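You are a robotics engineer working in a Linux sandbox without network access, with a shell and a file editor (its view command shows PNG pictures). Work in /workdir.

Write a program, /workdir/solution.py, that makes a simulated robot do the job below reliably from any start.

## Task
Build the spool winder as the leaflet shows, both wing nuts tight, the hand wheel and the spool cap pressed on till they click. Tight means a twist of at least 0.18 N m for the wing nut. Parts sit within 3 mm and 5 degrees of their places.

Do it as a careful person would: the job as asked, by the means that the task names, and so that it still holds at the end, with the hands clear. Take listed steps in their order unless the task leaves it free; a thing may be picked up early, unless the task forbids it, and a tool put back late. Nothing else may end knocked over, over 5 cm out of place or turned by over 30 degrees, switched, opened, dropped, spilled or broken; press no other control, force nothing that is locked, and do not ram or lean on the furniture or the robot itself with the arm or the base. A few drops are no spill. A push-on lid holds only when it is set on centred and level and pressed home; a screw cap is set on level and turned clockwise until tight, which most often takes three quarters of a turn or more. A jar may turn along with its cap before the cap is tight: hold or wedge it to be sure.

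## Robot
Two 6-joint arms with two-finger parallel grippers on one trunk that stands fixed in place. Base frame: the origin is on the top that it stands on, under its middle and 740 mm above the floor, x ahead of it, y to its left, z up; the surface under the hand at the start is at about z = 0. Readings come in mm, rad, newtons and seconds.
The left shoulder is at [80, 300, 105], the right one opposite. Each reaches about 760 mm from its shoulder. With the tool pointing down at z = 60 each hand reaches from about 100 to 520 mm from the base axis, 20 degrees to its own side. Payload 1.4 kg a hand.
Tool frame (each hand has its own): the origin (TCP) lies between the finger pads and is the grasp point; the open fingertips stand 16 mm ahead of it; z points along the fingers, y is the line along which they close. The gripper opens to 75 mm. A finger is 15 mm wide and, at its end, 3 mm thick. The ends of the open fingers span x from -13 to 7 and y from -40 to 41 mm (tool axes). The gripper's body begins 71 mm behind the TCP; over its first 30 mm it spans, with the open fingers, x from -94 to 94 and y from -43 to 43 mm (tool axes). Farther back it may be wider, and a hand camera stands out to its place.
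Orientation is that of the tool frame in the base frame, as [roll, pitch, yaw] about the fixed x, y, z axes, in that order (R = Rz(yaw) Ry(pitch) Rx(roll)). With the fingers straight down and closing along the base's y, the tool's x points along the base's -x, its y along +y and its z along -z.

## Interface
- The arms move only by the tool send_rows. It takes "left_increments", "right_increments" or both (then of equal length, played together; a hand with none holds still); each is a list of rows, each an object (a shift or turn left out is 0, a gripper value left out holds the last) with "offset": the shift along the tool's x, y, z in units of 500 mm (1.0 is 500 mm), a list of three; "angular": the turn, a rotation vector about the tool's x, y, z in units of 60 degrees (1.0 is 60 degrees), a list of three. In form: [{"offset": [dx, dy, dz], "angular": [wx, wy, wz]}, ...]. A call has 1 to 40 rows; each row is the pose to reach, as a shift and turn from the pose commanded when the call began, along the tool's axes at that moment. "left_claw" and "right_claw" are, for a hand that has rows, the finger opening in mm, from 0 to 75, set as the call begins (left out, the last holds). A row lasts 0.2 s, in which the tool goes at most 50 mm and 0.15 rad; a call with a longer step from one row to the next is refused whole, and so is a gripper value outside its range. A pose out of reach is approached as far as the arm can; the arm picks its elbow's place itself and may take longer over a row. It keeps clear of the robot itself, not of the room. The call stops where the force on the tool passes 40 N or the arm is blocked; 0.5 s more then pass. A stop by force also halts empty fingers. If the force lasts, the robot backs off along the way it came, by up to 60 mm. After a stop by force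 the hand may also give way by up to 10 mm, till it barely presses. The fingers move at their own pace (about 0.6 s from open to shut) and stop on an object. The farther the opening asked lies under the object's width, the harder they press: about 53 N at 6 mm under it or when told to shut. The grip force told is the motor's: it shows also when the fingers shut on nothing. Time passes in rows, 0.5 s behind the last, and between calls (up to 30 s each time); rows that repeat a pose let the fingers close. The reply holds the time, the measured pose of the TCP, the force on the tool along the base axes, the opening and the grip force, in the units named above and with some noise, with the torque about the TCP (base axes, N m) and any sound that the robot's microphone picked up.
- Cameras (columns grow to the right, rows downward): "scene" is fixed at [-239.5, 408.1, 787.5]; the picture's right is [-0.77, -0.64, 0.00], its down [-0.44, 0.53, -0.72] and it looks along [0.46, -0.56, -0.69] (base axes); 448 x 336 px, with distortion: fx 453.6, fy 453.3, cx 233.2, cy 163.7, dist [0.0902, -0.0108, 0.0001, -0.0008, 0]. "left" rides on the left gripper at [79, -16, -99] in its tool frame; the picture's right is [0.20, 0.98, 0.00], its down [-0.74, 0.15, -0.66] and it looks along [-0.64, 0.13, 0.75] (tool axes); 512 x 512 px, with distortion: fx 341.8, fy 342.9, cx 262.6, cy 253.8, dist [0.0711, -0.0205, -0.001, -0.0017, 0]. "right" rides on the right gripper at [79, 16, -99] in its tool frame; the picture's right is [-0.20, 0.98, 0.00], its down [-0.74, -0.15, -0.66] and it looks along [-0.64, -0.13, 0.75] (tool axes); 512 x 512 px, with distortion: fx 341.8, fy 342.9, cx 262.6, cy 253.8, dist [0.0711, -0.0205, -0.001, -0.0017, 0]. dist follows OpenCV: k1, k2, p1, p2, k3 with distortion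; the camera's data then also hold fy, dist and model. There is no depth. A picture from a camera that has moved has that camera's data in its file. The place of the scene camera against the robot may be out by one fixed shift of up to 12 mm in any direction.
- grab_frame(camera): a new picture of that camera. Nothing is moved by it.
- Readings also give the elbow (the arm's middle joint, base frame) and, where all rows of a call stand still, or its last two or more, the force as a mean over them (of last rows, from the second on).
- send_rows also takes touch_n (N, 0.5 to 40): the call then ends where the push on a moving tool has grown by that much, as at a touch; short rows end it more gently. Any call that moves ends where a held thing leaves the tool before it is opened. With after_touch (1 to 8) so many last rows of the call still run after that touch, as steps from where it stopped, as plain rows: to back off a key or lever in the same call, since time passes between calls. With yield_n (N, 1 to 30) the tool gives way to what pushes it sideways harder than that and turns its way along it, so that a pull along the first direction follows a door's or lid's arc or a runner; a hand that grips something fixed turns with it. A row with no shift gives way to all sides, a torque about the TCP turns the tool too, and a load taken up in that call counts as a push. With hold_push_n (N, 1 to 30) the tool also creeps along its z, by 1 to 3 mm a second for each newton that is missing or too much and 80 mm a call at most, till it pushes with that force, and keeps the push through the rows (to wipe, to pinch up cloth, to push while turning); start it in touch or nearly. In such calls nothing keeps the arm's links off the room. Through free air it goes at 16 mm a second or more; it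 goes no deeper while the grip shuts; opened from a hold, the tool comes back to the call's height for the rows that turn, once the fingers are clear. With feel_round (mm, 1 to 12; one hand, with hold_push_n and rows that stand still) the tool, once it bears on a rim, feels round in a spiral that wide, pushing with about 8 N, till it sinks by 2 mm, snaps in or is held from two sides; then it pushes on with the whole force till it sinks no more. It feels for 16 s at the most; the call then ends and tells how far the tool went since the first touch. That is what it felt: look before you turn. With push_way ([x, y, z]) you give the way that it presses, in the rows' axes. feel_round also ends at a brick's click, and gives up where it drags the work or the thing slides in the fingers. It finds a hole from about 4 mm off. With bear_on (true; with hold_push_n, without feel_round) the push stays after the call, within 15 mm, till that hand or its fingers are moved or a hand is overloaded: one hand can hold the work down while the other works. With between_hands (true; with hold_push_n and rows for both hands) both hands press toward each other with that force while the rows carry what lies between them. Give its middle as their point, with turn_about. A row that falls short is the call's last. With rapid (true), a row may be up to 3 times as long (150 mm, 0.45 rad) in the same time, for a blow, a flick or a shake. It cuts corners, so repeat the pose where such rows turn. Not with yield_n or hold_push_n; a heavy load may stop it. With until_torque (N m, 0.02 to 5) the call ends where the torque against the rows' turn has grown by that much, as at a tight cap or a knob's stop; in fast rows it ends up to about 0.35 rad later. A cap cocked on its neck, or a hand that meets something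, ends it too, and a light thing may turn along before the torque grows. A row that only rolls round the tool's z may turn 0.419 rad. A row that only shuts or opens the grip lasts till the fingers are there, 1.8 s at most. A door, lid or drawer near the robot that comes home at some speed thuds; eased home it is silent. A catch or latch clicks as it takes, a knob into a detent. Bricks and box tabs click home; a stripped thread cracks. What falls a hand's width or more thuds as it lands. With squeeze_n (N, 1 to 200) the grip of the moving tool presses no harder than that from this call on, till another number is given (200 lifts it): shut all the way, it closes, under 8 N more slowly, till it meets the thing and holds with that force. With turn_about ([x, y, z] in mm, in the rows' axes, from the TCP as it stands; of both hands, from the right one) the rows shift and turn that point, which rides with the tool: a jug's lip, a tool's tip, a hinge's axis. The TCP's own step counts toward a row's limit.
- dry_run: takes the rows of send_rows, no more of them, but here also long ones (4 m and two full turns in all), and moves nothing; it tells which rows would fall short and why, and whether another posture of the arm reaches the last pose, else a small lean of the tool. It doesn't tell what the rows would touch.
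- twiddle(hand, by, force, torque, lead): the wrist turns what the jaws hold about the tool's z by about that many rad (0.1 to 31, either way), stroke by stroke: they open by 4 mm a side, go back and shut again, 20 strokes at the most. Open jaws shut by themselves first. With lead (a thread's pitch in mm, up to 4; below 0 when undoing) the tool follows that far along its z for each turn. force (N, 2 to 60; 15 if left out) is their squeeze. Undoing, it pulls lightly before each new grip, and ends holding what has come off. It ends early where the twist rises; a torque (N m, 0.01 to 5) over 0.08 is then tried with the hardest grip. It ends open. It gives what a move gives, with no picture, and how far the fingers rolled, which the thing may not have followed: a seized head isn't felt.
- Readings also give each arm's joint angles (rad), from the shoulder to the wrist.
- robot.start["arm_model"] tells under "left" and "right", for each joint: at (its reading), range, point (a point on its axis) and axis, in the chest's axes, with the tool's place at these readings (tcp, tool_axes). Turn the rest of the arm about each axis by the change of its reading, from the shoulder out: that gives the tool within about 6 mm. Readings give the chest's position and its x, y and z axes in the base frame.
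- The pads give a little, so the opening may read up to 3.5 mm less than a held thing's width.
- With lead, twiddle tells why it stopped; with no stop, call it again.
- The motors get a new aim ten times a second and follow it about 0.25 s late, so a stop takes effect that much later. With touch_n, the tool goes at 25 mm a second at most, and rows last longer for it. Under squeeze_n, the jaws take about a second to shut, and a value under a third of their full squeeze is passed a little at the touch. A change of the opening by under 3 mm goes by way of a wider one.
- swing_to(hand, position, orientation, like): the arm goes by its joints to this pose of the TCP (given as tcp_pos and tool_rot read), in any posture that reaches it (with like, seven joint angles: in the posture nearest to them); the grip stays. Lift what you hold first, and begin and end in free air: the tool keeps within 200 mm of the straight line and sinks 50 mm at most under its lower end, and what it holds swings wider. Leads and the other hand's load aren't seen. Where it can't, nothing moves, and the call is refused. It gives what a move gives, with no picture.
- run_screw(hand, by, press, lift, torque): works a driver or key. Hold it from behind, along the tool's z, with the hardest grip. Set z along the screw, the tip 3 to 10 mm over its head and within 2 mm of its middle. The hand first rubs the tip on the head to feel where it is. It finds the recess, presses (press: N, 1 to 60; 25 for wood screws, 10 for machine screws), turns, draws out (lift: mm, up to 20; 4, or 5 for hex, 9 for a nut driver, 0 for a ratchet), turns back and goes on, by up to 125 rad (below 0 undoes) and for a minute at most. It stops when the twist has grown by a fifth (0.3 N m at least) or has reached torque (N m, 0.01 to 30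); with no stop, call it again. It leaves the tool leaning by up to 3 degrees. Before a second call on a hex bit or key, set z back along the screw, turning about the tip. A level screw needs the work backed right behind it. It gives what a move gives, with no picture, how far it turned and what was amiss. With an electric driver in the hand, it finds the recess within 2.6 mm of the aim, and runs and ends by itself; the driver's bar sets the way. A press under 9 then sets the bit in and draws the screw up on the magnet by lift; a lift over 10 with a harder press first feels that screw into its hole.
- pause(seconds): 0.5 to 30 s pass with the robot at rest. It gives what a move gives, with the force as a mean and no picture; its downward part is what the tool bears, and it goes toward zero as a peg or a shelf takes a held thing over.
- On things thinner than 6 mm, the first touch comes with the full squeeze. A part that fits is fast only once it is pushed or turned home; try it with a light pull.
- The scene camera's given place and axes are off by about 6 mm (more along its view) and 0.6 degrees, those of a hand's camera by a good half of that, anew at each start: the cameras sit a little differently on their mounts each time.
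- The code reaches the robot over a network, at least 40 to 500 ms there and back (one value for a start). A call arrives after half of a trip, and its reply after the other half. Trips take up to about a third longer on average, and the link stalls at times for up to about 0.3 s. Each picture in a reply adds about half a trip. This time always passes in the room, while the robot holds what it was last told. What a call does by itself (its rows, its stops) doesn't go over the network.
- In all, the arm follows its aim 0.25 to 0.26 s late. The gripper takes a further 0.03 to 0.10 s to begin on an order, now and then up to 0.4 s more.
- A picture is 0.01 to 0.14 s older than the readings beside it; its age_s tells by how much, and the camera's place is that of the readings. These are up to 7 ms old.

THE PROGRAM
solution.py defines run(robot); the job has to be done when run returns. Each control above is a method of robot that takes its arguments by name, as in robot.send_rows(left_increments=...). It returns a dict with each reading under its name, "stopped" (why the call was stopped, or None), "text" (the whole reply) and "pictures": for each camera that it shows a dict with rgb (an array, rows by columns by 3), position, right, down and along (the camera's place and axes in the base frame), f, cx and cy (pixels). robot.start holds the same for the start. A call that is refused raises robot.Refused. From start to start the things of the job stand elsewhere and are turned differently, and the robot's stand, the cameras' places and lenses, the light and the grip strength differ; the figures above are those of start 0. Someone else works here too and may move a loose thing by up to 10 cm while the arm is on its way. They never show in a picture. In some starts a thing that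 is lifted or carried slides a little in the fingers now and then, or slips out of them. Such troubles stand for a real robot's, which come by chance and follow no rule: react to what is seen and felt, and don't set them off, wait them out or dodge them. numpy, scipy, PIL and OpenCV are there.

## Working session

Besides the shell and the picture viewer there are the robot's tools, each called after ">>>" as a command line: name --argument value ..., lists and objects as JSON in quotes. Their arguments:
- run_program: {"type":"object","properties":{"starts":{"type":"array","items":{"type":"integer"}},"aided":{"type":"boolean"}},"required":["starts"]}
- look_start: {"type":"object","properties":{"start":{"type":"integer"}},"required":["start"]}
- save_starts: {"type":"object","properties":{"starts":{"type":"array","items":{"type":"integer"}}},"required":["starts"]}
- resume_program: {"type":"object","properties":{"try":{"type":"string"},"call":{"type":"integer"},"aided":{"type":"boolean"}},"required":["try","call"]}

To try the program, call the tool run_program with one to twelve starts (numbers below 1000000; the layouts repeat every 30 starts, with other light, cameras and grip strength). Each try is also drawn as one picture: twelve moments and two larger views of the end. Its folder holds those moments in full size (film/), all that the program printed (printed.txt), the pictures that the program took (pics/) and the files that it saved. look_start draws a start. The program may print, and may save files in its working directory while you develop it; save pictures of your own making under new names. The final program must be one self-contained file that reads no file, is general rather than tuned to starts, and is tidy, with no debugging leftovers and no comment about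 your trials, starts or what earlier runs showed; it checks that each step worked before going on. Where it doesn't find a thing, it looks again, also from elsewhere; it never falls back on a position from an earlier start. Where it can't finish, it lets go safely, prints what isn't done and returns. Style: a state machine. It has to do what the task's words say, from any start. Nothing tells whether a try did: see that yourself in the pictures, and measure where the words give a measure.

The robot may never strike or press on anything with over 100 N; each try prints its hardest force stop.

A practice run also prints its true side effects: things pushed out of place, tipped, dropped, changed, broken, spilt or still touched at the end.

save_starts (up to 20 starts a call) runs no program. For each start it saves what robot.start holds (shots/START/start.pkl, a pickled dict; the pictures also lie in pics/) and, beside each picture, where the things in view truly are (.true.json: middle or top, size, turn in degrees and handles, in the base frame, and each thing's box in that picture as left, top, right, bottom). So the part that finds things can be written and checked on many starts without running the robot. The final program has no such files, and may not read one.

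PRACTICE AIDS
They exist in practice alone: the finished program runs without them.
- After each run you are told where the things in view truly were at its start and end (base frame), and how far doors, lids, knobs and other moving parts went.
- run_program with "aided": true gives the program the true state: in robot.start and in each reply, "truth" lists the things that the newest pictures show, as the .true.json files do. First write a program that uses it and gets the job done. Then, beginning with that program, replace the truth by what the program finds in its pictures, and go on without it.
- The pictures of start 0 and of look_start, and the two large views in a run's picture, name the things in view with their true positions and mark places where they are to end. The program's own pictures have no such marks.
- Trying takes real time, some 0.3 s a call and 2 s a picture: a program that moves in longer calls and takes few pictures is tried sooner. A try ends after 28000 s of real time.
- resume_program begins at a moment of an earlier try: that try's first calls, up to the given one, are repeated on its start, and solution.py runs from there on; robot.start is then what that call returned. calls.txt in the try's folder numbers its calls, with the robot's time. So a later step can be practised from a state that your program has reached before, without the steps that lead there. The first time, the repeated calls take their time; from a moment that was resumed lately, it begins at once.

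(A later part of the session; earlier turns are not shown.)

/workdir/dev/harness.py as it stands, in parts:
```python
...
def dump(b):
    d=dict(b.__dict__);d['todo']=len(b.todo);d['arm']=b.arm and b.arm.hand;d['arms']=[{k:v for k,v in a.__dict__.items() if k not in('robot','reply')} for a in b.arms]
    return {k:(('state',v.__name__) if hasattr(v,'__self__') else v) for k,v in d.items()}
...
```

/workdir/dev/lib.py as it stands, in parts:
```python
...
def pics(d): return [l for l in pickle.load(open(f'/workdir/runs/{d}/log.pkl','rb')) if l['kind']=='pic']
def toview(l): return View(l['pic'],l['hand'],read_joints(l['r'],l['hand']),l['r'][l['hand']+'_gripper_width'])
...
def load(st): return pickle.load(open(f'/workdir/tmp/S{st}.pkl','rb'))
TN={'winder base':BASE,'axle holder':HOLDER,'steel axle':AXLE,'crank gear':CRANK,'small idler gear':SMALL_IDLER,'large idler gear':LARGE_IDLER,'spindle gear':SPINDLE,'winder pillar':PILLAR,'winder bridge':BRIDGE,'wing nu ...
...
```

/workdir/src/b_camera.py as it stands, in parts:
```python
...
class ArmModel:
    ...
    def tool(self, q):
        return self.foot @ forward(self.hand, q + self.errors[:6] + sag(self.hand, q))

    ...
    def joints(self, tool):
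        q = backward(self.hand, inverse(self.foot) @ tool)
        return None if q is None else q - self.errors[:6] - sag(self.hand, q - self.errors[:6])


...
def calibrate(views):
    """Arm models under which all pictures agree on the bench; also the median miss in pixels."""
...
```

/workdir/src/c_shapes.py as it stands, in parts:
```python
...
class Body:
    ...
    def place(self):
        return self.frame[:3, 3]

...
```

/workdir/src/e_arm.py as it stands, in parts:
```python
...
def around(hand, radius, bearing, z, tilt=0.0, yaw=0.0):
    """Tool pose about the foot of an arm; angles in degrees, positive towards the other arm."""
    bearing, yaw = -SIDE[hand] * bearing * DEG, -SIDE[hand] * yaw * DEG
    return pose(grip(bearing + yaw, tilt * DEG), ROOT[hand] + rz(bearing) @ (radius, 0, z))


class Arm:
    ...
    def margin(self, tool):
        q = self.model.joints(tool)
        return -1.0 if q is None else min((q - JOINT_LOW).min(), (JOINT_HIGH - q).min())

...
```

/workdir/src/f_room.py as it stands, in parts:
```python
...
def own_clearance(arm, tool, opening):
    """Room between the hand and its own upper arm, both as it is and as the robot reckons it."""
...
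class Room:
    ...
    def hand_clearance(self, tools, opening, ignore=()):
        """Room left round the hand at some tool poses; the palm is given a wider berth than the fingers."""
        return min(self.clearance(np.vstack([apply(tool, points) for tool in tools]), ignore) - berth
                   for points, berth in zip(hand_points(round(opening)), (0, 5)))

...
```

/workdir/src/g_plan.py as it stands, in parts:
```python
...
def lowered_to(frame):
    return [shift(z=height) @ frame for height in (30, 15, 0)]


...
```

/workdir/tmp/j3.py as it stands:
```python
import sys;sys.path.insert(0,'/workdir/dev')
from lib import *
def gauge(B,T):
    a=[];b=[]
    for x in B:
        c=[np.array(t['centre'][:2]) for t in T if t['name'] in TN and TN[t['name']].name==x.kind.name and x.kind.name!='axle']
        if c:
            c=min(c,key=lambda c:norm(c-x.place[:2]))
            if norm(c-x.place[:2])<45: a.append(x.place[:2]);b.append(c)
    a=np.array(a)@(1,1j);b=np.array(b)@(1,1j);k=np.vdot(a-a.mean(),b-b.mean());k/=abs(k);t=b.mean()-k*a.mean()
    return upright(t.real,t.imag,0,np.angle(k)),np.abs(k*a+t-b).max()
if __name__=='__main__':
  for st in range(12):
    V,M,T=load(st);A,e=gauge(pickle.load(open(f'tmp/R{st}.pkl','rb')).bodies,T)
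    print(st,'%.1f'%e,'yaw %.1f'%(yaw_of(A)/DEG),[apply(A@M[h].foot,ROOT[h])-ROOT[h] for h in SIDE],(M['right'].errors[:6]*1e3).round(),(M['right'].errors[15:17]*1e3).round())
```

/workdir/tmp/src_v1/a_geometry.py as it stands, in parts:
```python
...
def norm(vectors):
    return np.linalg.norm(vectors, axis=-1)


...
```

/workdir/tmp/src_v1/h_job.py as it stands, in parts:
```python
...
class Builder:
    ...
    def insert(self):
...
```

```bash
cd /workdir && cat > tmp/g1.py <<'E'
import sys; sys.path.insert(0,'dev')
from lib import *
for st in map(int,sys.argv[1:]):
    L=pics(f'009_start{st}');V0,M0,T=load(st);V=[toview(l) for l in L if l['tag']=='survey']
    M,miss=calibrate(V);print(st,len(V),round(miss,3),[M[h].errors[12:15] for h in M],flush=True);pickle.dump((V,M,T),open(f'tmp/S{st}.pkl','wb'))
E
(python tmp/g1.py 0 1 2 3 4 5 & python tmp/g1.py 6 7 8 9 10 11; wait)
python - <<'E'
import sys; sys.path.insert(0,'/workdir/dev')
from lib import *
pickle.dump({st:load(st)[1] for st in range(12)},open('/workdir/tmp/models.pkl','wb'))
E
(python tmp/i1.py new 0 1 2 3 4 5 & python tmp/i1.py new 6 7 8 9 10 11; wait); python tmp/j3.py
```

```text
6 30 0.236 [array([-1.44, -3.11, -1.14]), array([22.38, -2.87, -6.53])]
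0 30 0.255 [array([-17.04,  -0.3 ,   1.94]), array([ 2.29, -1.31, -1.28])]
7 30 0.303 [array([11.6 , -3.47, -3.18]), array([ 5.74, -1.29, -2.5 ])]
1 30 0.325 [array([ 6.5 ,  2.54, -3.79]), array([-10.02,  -0.89,   0.11])]
8 30 0.23 [array([ 8.59,  2.14, -3.33]), array([ 3.5,  1.1, -2.5])]
2 30 0.246 [array([-2.55, -5.25, -1.33]), array([-5.69,  0.72, -1.24])]
9 30 0.296 [array([14.22,  1.24, -4.3 ]), array([10.44, -0.18, -4.24])]
3 30 0.269 [array([11.03, -2.14, -2.38]), array([ 4.58,  1.38, -2.5 ])]
10 30 0.241 [array([ 1.89, -0.01, -3.16]), array([ 5.11, -4.17, -2.97])]
4 30 0.269 [array([-1.19, -2.66, -1.24]), array([ 0.98,  1.55, -1.32])]
11 30 0.266 [array([ 3.92,  2.42, -2.08]), array([ 0.1 , -3.39, -0.26])]
5 30 0.216 [array([-12.55,  -2.88,   0.15]), array([-7.26, -2.95, -0.68])]
0 17 19  axl:r10/1.3 axl:r10/1.3 axl:r10/1.3 axl:r10/1.3 gea:r10/0.0 idl:l26/4.6 idl:r10/3.2 gea:r10/0.0 pil:r10/2.4 pil:l40/7.2 bri:r18/1.4 nut:r18/3.0Wr10/4.9 nut:Fl26/1.9[450. -50.]>r10/0.2Wr10/4.0 col:r10/0.4 whe:r10/0.1 spo:r10/2.8 cap:r10/0.9 pos:r10/0.0 rol:r10/0.0
6 20 18  axl:r10/1.3 axl:r10/1.3 axl:r10/1.3 axl:r10/1.3 gea:r10/0.0 idl:r10/3.6 idl:r10/3.3 gea:r10/0.0 pil:r10/2.7 pil:r10/2.4 bri:r10/1.3 nut:r10/0.4Wr-0/2.9 nut:r10/0.4Wr10/4.0 col:r18/0.8 whe:r10/0.4 spo:r10/0.0 cap:NONE[ 122. -361.] pos:r10/0.3 rol:r10/0.1
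1 20 17  axl:r10/1.3 axl:r10/1.3 axl:r10/1.3 axl:r10/1.3 gea:l10/0.0 idl:l10/3.1 idl:l10/3.0 gea:r18/0.4 pil:l10/2.4 pil:r10/2.3 bri:l18/0.7 nut:l10/0.1Wl-0/2.9 nut:r10/0.7Wr10/4.0 col:r18/0.5 whe:r18/0.4 spo:r18/0.3 cap:r10/1.4 pos:r10/0.0 rol:r10/0.3
7 19 19  axl:r10/1.3 axl:r10/1.3 axl:r10/1.3 axl:r10/1.4 gea:r10/0.0 idl:r10/3.2 idl:r10/3.1 gea:l18/0.3 pil:r10/2.3 pil:l18/2.7 bri:Fl10/1.3[300.   0.]>r10/0.4 nut:r26/2.4Wr-0/2.9 nut:l10/3.3Wl10/6.3 col:r10/0.6 whe:r10/0.0 spo:r18/0.4 cap:r10/1.1 pos:r10/0.1 rol:r10/0.0
2 18 16  axl:r10/1.3 axl:r10/1.3 axl:r10/1.3 axl:r10/1.3 gea:r10/0.0 idl:r10/3.6 idl:r10/3.5 gea:r10/0.0 pil:r10/2.6 pil:r18/3.7 bri:r10/3.2 nut:r10/1.1Wr-0/3.3 nut:Fl10/0.7[350. -50.]>r10/0.2Wr10/4.0 col:r18/1.7 whe:r10/0.4 spo:r10/0.1 cap:r10/0.9 pos:r10/0.0 rol:r10/0.0
8 18 16  axl:r10/1.3 axl:r10/1.3 axl:r10/1.3 axl:r10/1.3 gea:l10/0.0 idl:l10/3.2 idl:l10/3.4 gea:r10/0.0 pil:l10/2.4 pil:r10/2.3 bri:r18/0.8 nut:l10/0.0Wl-0/2.9 nut:Fl10/0.9[250.  50.]>r10/0.3Wr10/4.0 col:r10/0.2 whe:r18/0.5 spo:r10/0.1 cap:r26/2.6 pos:r10/0.0 rol:r10/0.0
3 19 18  axl:r10/1.3 axl:r10/1.3 axl:r10/1.3 axl:r10/1.3 gea:r10/0.0 idl:r10/3.6 idl:r10/3.4 gea:r10/0.0 pil:r10/2.4 pil:r10/2.4 bri:r10/1.5 nut:r26/1.7Wr-0/2.9 nut:Fl26/2.1[ 200. -150.]>r10/0.1Wr10/4.0 col:r18/1.2 whe:r10/0.6 spo:r10/0.1 cap:r10/0.9 pos:r10/0.0 rol:r10/0.0
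9 18 17  axl:r10/1.3 axl:r10/1.4 axl:r-0/1.7 axl:r-12/7.2 gea:r10/0.0 idl:r10/3.3 idl:r18/3.6 gea:l33/2.7 pil:l10/2.3 pil:r40/7.2 bri:r-0/7.1 nut:l10/2.1Wr-0/4.4 nut:r33/5.2Wr10/4.0 col:r10/0.4 whe:r10/0.1 spo:r10/0.0 cap:r10/0.9 pos:r10/0.2 rol:r10/0.0
4 19 18  axl:r10/1.3 axl:r10/1.3 axl:r10/1.3 axl:r10/1.3 gea:r10/0.0 idl:r10/3.5 idl:r-0/3.7 gea:r10/0.0 pil:r10/2.4 pil:r10/2.3 bri:r10/1.5 nut:r10/0.5Wr-0/2.9 nut:r26/2.5Wr10/4.2 col:r10/0.8 whe:r10/0.2 spo:r10/0.0 cap:NONE[ 623. -523.] pos:r10/0.0 rol:r10/0.0
10 18 20  axl:r10/1.3 axl:r10/1.3 axl:r10/1.3 axl:r10/1.3 gea:r10/0.0 idl:r10/3.1 idl:l10/3.2 gea:l10/0.0 pil:l18/2.7 pil:l10/2.3 bri:r18/0.8 nut:Fl18/3.0[450.   0.]>r18/1.0Wr-0/2.9 nut:l10/0.3Wl10/4.0 col:r18/0.4 whe:r10/0.0 spo:r18/0.3 cap:l40/8.5 pos:r10/0.0 rol:r18/0.3
5 19 19  axl:r10/1.6 axl:r10/1.3 axl:r10/1.3 axl:r10/1.3 gea:l18/0.3 idl:r10/3.4 idl:r10/3.1 gea:l26/1.3 pil:l10/2.4 pil:l26/3.8 bri:r26/2.2 nut:l10/1.6Wl-0/4.9 nut:r10/0.4Wr10/4.0 col:r10/1.3 whe:l18/0.4 spo:r18/0.3 cap:r18/1.3 pos:r10/0.0 rol:r10/0.0
11 21 18  axl:r10/1.3 axl:r10/1.3 axl:r10/1.3 axl:r10/1.3 gea:r10/0.0 idl:r10/3.5 idl:r10/3.4 gea:r10/0.0 pil:r10/2.4 pil:r10/2.7 bri:r10/2.0 nut:r10/0.7Wr-0/2.9 nut:r18/0.5Wr10/4.2 col:r10/1.0 whe:r10/1.2 spo:r10/0.0 cap:r10/0.9 pos:r10/0.1 rol:r10/0.0
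0 1.4 yaw 0.1 [array([-18.3 ,  -0.96,   1.94]), array([ 2.24, -1.93, -1.28])] [-10.   1.  -2.   5. -29.  15.] [ -4. -11.]
1 1.3 yaw -0.1 [array([ 6.7 ,  2.5 , -3.79]), array([-10.49,  -0.92,   0.11])] [  0.  11.   0. -55. -10. -11.] [ -0. -23.]
2 1.3 yaw 0.0 [array([-3.01, -5.61, -1.33]), array([-5.65,  0.36, -1.24])] [  2.  15.  -5. -31.   1. -11.] [  1. -26.]
3 0.9 yaw -0.1 [array([11.94, -1.4 , -2.38]), array([ 4.93,  2.13, -2.5 ])] [ 12.   9. -10.  20.  33.  11.] [  4. -17.]
4 2.0 yaw 0.1 [array([-1.88, -2.41, -1.24]), array([ 1.17,  1.81, -1.32])] [ 6.  7. -4. -1. 16. -7.] [  1. -16.]
5 1.2 yaw 0.1 [array([-13.7 ,  -2.77,   0.15]), array([-7.72, -2.83, -0.68])] [ -6.   5.  -5. -32. -22.  39.] [ -2. -14.]
6 2.1 yaw 0.1 [array([-2.6 , -3.35, -1.14]), array([21.93, -3.08, -6.53])] [  3.  -2.  -8.  99. -14.  11.] [ 2. -6.]
7 1.1 yaw 0.1 [array([11.53, -3.29, -3.18]), array([ 6.2 , -1.11, -2.5 ])] [-3.  8. -4. 19. -7. 45.] [ -0. -18.]
8 1.4 yaw -0.1 [array([ 9.16,  2.94, -3.33]), array([ 3.29,  1.91, -2.5 ])] [ 10.   6. -13.  20.  25.  -1.] [  0. -12.]
9 1.9 yaw 0.0 [array([14.08,  1.87, -4.3 ]), array([10.55,  0.45, -4.24])] [ 6. -1. -2. 39. 20. 59.] [  2. -11.]
10 1.4 yaw 0.0 [array([ 1.27,  0.04, -3.16]), array([ 4.92, -4.11, -2.97])] [-15.  12.   2.   6. -48.  46.] [ -3. -28.]
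11 1.5 yaw -0.0 [array([ 3.92,  2.62, -2.08]), array([-0.13, -3.19, -0.26])] [  1.  13.   6. -19. -12.  43.] [ -1. -26.]
```

```bash
cd /workdir && cat > tmp/k1.py <<'E'
import sys; sys.path.insert(0,'dev')
from lib import *
for st in range(12):
    V,M,T=load(st);B=pickle.load(open(f'tmp/R{st}.pkl','rb')).bodies
    o=[]
    for t in T:
        if t['name'] in TN and t['name']!='steel axle':
            d=min([norm(b.place[:2]-t['centre'][:2]) for b in B if b.kind.name==TN[t['name']].name] or [999])
            if d>3: o.append((t['name'],t['centre'][:2],round(d)))
    print(st,len(B),len([t for t in T if t['name'] in TN]),o,[ (t['name'],t.get('centre',t.get('top'))) for t in T if t['name'] not in TN])
E
python tmp/k1.py
```

```text
0 21 19 [] []
1 21 21 [] [('control board', [363.0, 650.0, 31.0]), ('fan bracket', [395.0, 485.0, 7.0]), ('parts holder', [255.0, 435.0, 7.0]), ('fluted nut', [400.0, 390.0, 6.0]), ('filament spool', [600.0, 315.0, 32.0]), ('hot end mount', [315.0, -570.0, 13.0]), ('flat fuse', [255.0, 367.0, 16.0]), ('fluted nut', [335.0, 400.0, 6.0]), ('flat fuse', [255.0, 395.0, 16.0]), ('terminal block', [255.0, 499.0, 17.0]), ('terminal block', [255.0, 463.0, 17.0]), ('terminal block', [255.0, 427.0, 17.0]), ('hot end', [206.0, -608.0, 11.0]), ('hex spacer', [135.0, -595.0, 5.0]), ('hex spacer', [140.0, -485.0, 5.0]), ('round spacer', [115.0, -540.0, 5.0])]
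2 21 17 [] []
3 21 20 [] [('terminal block', [255.0, 299.0, 17.0])]
4 21 20 [] [('terminal block', [255.0, 299.0, 17.0]), ('terminal block', [255.0, 263.0, 17.0])]
5 21 21 [] [('control board', [363.0, 600.0, 31.0]), ('fluted nut', [335.0, 350.0, 6.0]), ('terminal block', [255.0, 413.0, 17.0]), ('terminal block', [255.0, 377.0, 17.0])]
6 21 20 [] [('axis driver', [320.0, 555.0, 11.0]), ('control board', [363.0, 350.0, 31.0]), ('fan bracket', [395.0, 185.0, 7.0]), ('fluted nut', [335.0, 100.0, 6.0]), ('terminal block', [255.0, 127.0, 17.0]), ('terminal block', [255.0, 199.0, 17.0]), ('extruder driver', [255.0, 555.0, 11.0]), ('spool winder leaflet', [606.0, -320.0, 133.0]), ('axis driver', [260.0, 500.0, 11.0])]
7 21 16 [] []
8 21 20 [] []
9 21 21 [] [('control board', [363.0, 550.0, 31.0]), ('extruder driver', [325.0, 700.0, 11.0]), ('fan bracket', [395.0, 385.0, 7.0]), ('fluted nut', [400.0, 290.0, 6.0]), ('fluted nut', [335.0, 300.0, 6.0]), ('terminal block', [255.0, 399.0, 17.0]), ('terminal block', [255.0, 363.0, 17.0]), ('axis driver', [260.0, 700.0, 11.0]), ('flat fuse', [255.0, 267.0, 16.0]), ('flat fuse', [255.0, 295.0, 16.0])]
10 21 21 [] [('control board', [363.0, 650.0, 31.0]), ('fluted nut', [400.0, 390.0, 6.0]), ('terminal block', [255.0, 499.0, 17.0])]
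11 21 20 [] [('terminal block', [255.0, 299.0, 17.0])]
```

View /workdir/tmp/a6.png

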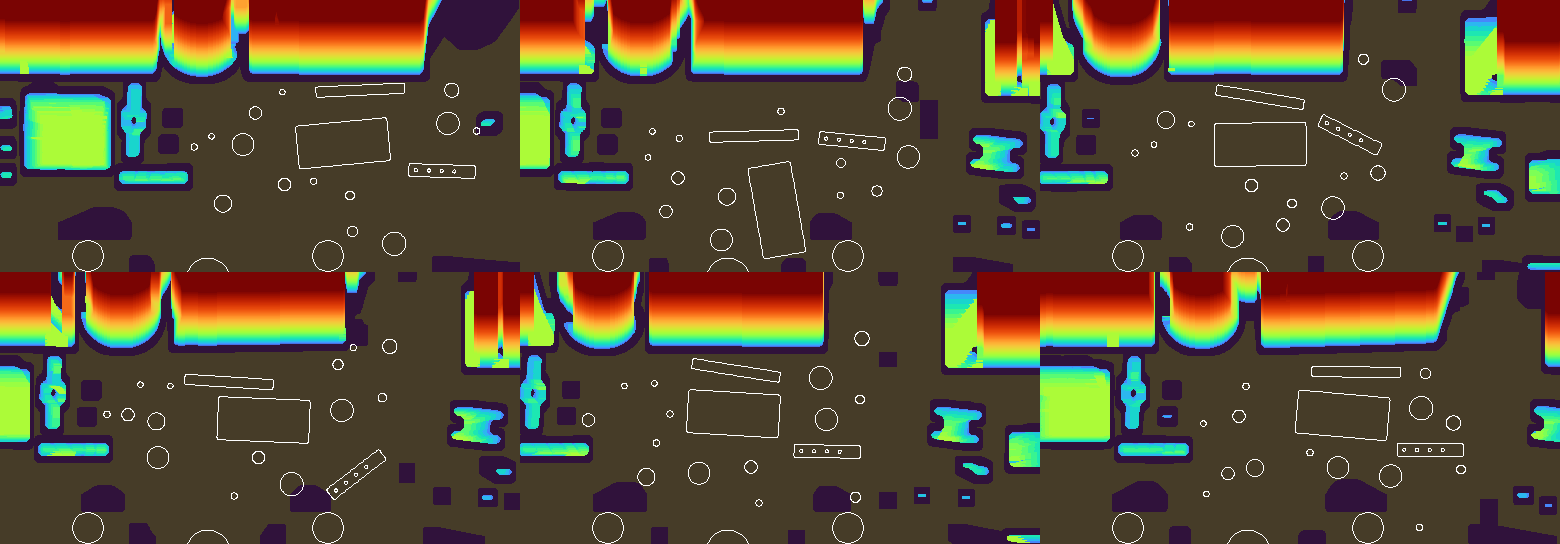

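```bash
cd /workdir && cat > tmp/k2.py <<'E'
import sys; sys.path.insert(0,'dev')
from lib import *
class FA(Arm):
    def __init__(s,h,m): s.hand=h;s.model=m;s.q=m.joints(around(h,250,-50,150))
for st in (6,4):
    V,M,T=load(st);room=pickle.load(open(f'tmp/R{st}.pkl','rb'))
    p=next(b for b in room.bodies if b.kind.name=='spool cap');a=FA('right',M['right']);h=HOLDS[CAP]
    print(st,p.place)
    for tilt in sorted(TILTS):
        o=[]
        for turn in ANY_TURN:
            tools=[f@h.tool(turn,tilt) for f in lowered_to(p.frame)]
            m=min(a.margin(t) for t in tools)
            if m>0: o.append('%d:(%.2f %.0f %.0f)'%(turn/DEG,m,min(own_clearance(a,t,h.wide) for t in tools),room.hand_clearance(tools,h.wide,(p,))))
        print(round(tilt/DEG),*o)
E
python tmp/k2.py; cat solution.py
```

```text
6 [ 121.5 -361.     0. ]
-36 -165:(0.22 -42 -12) -150:(0.31 -30 -2) -135:(0.31 -19 -2) -119:(0.30 -7 -2) -105:(0.29 2 -4) -90:(0.28 4 -2) -75:(0.27 -2 -2) -59:(0.27 -9 -1) -45:(0.27 -15 1) -29:(0.27 -20 5) -14:(0.28 -23 6) 0:(0.29 -24 6) 14:(0.30 -22 6) 29:(0.31 -23 5) 45:(0.30 -36 1) 59:(0.29 -45 -2) 75:(0.25 -34 -11) 90:(0.20 -27 -22) 105:(0.14 -32 -34) 119:(0.11 -38 -35) 135:(0.12 -19 -32) 150:(0.03 -25 -35)
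-24 -180:(0.12 -40 -21) -165:(0.27 -42 -10) -150:(0.30 -39 -1) -135:(0.32 -28 -0) -119:(0.32 -17 -2) -105:(0.33 -6 -2) -90:(0.32 -0 -2) -75:(0.32 -11 -2) -59:(0.32 -22 -1) -45:(0.32 -31 0) -29:(0.32 -36 3) -14:(0.32 -33 5) 0:(0.32 -25 11) 14:(0.32 -22 5) 29:(0.31 -33 3) 45:(0.29 -38 0) 59:(0.25 -45 -1) 75:(0.19 -35 -10) 90:(0.12 -34 -20) 105:(0.03 -30 -34)
-12 -180:(0.19 -44 -21) -165:(0.25 -42 -7) -150:(0.29 -41 -0) -135:(0.32 -40 -1) -119:(0.34 -27 -2) -105:(0.35 -15 -2) -90:(0.36 -3 -2) -75:(0.36 -17 -2) -59:(0.36 -32 -1) -45:(0.36 -47 0) -29:(0.36 -48 0) -14:(0.35 -34 5) 0:(0.34 -20 11) 14:(0.33 -32 5) 29:(0.31 -41 0) 45:(0.27 -39 0) 59:(0.23 -45 -1) 75:(0.16 -43 -6) 90:(0.09 -43 -20) 150:(0.01 -41 -24) 165:(0.12 -40 -24)
0 -180:(0.17 -44 -11) -165:(0.22 -43 -7) -150:(0.27 -44 2) -135:(0.31 -40 -2) -119:(0.34 -37 -2) -105:(0.36 -24 -2) -90:(0.38 -12 -2) -75:(0.39 -15 -2) -59:(0.39 -35 -2) -45:(0.39 -55 -2) -29:(0.38 -44 1) -14:(0.37 -23 6) 0:(0.35 -29 10) 14:(0.32 -43 6) 29:(0.29 -43 1) 45:(0.25 -42 -2) 59:(0.21 -41 -2) 75:(0.15 -42 -7) 90:(0.10 -44 -11) 165:(0.12 -44 -11)
10 -180:(0.05 -44 -6) -165:(0.17 -43 -4) -150:(0.22 -44 0) -135:(0.27 -45 0) -119:(0.31 -41 -1) -105:(0.34 -29 -2) -90:(0.35 -22 -2) -75:(0.35 -16 -2) -59:(0.35 -33 -2) -45:(0.35 -56 -2) -29:(0.35 -35 3) -14:(0.35 -23 5) 0:(0.33 -35 5) 14:(0.29 -41 4) 29:(0.25 -42 2) 45:(0.21 -45 -2) 59:(0.16 -46 -2)
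18 -150:(0.16 -42 2) -135:(0.20 -42 0) -119:(0.25 -44 -0) -105:(0.30 -32 -2) -90:(0.32 -28 -2) -75:(0.32 -23 -3) -59:(0.31 -31 -5) -45:(0.31 -56 -5) -29:(0.32 -26 -5) -14:(0.33 -29 -3) 0:(0.28 -38 -1) 14:(0.24 -41 -1) 29:(0.19 -46 2) 45:(0.13 -44 -1)
26 -135:(0.11 -44 0) -119:(0.15 -42 -2) -105:(0.19 -37 -8) -90:(0.25 -33 -8) -75:(0.29 -28 -8) -59:(0.23 -24 -8) -45:(0.25 -42 -8) -29:(0.29 -31 -8) -14:(0.23 -34 -8) 0:(0.18 -42 -8) 14:(0.14 -43 -8) 29:(0.01 -44 -2)
33 -105:(0.06 -39 -7) -90:(0.07 -33 -15) -75:(0.12 -26 -15) -59:(0.06 -26 -15) -45:(0.14 -23 -15) -29:(0.10 -29 -15) -14:(0.07 -35 -15) 0:(0.06 -42 -15)
40
46
4 [ 623. -523.    0.]
-36
-24
-12
0
10
18
26
33
40 -59:(0.09 227 -97) -45:(0.46 243 -87) -29:(0.58 240 -76) -14:(0.59 234 -71) 0:(0.48 225 -65) 14:(0.16 203 -55)
46 -59:(0.50 274 -99) -45:(0.74 279 -88) -29:(0.84 275 -78) -14:(0.84 270 -64) 0:(0.75 262 -57) 14:(0.53 249 -49)
import sys; sys.path.insert(0,'/workdir/dev')
from lib import *
def run(robot):
    a=Arm(robot,'right');a.swing(backward('right',around('right',230,0,80)));T0=forward('right',a.aim);out=[];t0=time.time()
    for roll,tilt,yaw in product((0,15,28),(0,-20,-38,20),(0,30,60,90,-30,-60,-90,-115,115)):
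        if roll and abs(yaw)<50 or time.time()-t0>240: continue
        R=grip(yaw*DEG,tilt*DEG);s=np.sign(R[0,1]);R=R@rx(roll*DEG*s)
        if (R[:,2][0]>(grip(yaw*DEG,tilt*DEG))[0,2]+1e-6): R=grip(yaw*DEG,tilt*DEG)@rx(-roll*DEG*s)
        rs=[200,180,160]+list(range(150,39,-5));P=[pose(R,ROOT['right']+(r,0,7))@shift(z=-16) for r in rs]
        S=[inverse(T0)@p for p in P]
        try: r=robot.dry_run(right_increments=[{"offset":(s[:3,3]/500).tolist(),"angular":(rotvec(s)/(60*DEG)).tolist()} for s in S]);out.append((roll,tilt,yaw,rs,P,r['text']))
        except robot.Refused as e: out.append((roll,tilt,yaw,rs,P,str(e)))
    pickle.dump(out,open('dry.pkl','wb'));print(len(out),time.time()-t0)
```

```bash
cd /workdir && ls shots/0 shots/0/pics && cat > tmp/k3.py <<'E'
import sys,json; sys.path.insert(0,'dev')
from lib import *
def layout(st):
    th={}
    for f in glob.glob(f'/workdir/shots/{st}/pics/*.true.json'):
        d=json.load(open(f));d=d if isinstance(d,list) else next(v for v in d.values() if isinstance(v,list))
        for t in d: th[(t['name'],tuple(np.round(t.get('centre',t.get('top')))))]=t
    if st<12:
        for t in load(st)[2]: th[(t['name'],tuple(np.round(t.get('centre',t.get('top')))))]=t
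    return list(th.values())
if __name__=='__main__':
  L={st:layout(st) for st in range(30)};pickle.dump(L,open('tmp/layouts.pkl','wb'))
  for st,T in L.items():
    P=[t for t in T if t['name'] in TN]
    r=lambda t:min(norm(np.array(t['centre'][:2])-R[:2]) for R in ROOT.values())
    print(st,len(P),[(t['name'],t['centre'][:2],round(r(t))) for t in P if r(t)<150 or r(t)>520],[ (t['centre'][:2],t['yaw']) for t in P if t['name']=='winder base'])
E
python tmp/k3.py
```

```text
shots/0:
pics
start.pkl

shots/0/pics:
000_left.json
000_left.png
000_left.true.json
000_right.json
000_right.png
000_right.true.json
000_scene.json
000_scene.png
000_scene.true.json
0 19 [('empty sample spool', [170.0, -282.0], 111)] [([348.0, -108.0], -88.0)]
1 21 [('spool cap', [181.0, -286.0], 122), ('guide roller', [150.0, -222.0], 119)] [([302.0, -26.0], -90.0)]
2 17 [('large idler gear', [161.0, -235.0], 120)] [([354.0, -228.0], -85.0)]
3 20 [('winder pillar', [163.0, -193.0], 149), ('empty sample spool', [206.0, -320.0], 147), ('hand wheel', [152.0, -418.0], 150), ('guide post', [82.0, -437.0], 139)] [([315.0, -222.0], -88.0)]
4 20 [('large idler gear', [151.0, -230.0], 115), ('spool cap', [623.0, -521.0], 605)] [([321.0, -219.0], -90.0)]
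5 21 [('spool collar', [169.0, -248.0], 121)] [([345.0, -34.0], -88.0)]
6 20 [('spool cap', [122.0, -361.0], 87)] [([341.0, -338.0], -84.0)]
7 16 [] [([174.0, -122.0], -170.0)]
8 20 [('hand wheel', [179.0, -212.0], 148)] [([339.0, -31.0], -89.0)]
9 21 [('empty sample spool', [169.0, -209.0], 142), ('steel axle', [153.0, -319.0], 95), ('steel axle', [173.0, -344.0], 121), ('steel axle', [192.0, -369.0], 149)] [([330.0, -138.0], -92.0)]
10 21 [('spool cap', [137.0, -319.0], 79)] [([345.0, -13.0], 87.0)]
11 20 [('guide post', [62.0, -427.0], 127), ('hand wheel', [189.0, -357.0], 141)] [([341.0, -237.0], -95.0)]
12 16 [('steel axle', [151.0, -202.0], 134), ('steel axle', [151.0, -234.0], 112), ('small idler gear', [149.0, 221.0], 119), ('guide post', [159.0, -348.0], 110)] [([334.0, -5.0], -96.0)]
13 16 [('spindle gear', [126.0, 182.0], 135), ('spool collar', [114.0, -164.0], 146)] [([237.0, -24.0], -166.0)]
14 16 [('large idler gear', [161.0, -216.0], 131), ('empty sample spool', [201.0, -338.0], 146), ('guide roller', [139.0, -426.0], 149)] [([327.0, -320.0], -90.0)]
15 16 [] [([344.0, 5.0], -92.0)]
16 16 [('large idler gear', [188.0, -229.0], 146), ('guide roller', [547.0, -488.0], 522)] [([333.0, -228.0], -96.0)]
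17 16 [('crank gear', [184.0, -260.0], 130)] [([321.0, -310.0], -79.0)]
18 14 [('large idler gear', [155.0, 196.0], 141), ('guide roller', [147.0, -214.0], 122)] [([261.0, 35.0], 9.0)]
19 16 [('hand wheel', [141.0, -182.0], 143)] [([186.0, -43.0], -174.0)]
20 14 [('winder pillar', [154.0, 314.0], 95), ('spool cap', [135.0, -350.0], 90)] [([327.0, -20.0], -90.0)]
21 16 [('crank gear', [189.0, 240.0], 142), ('guide roller', [161.0, -259.0], 109)] [([303.0, -1.0], -91.0)]
22 16 [('large idler gear', [162.0, -331.0], 107), ('empty sample spool', [571.0, -611.0], 598)] [([339.0, -290.0], -89.0)]
23 16 [('empty sample spool', [168.0, -374.0], 131), ('guide post', [151.0, -273.0], 95)] [([318.0, -222.0], -96.0)]
24 16 [('steel axle', [157.0, -187.0], 149), ('steel axle', [172.0, -215.0], 141), ('steel axle', [187.0, -243.0], 139)] [([332.0, -5.0], -92.0)]
25 16 [('steel axle', [203.0, -340.0], 148), ('guide roller', [133.0, -229.0], 102)] [([271.0, -187.0], -93.0)]
26 11 [('spool collar', [530.0, -642.0], 581)] [([211.0, -334.0], -91.0)]
27 14 [('crank gear', [142.0, 187.0], 140), ('guide post', [143.0, -216.0], 118)] [([317.0, -17.0], -89.0)]
28 16 [('spool collar', [596.0, -340.0], 537), ('empty sample spool', [137.0, -196.0], 129)] [([328.0, -32.0], -93.0)]
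29 16 [('guide roller', [157.0, -403.0], 141)] [([343.0, -118.0], -92.0)]
```

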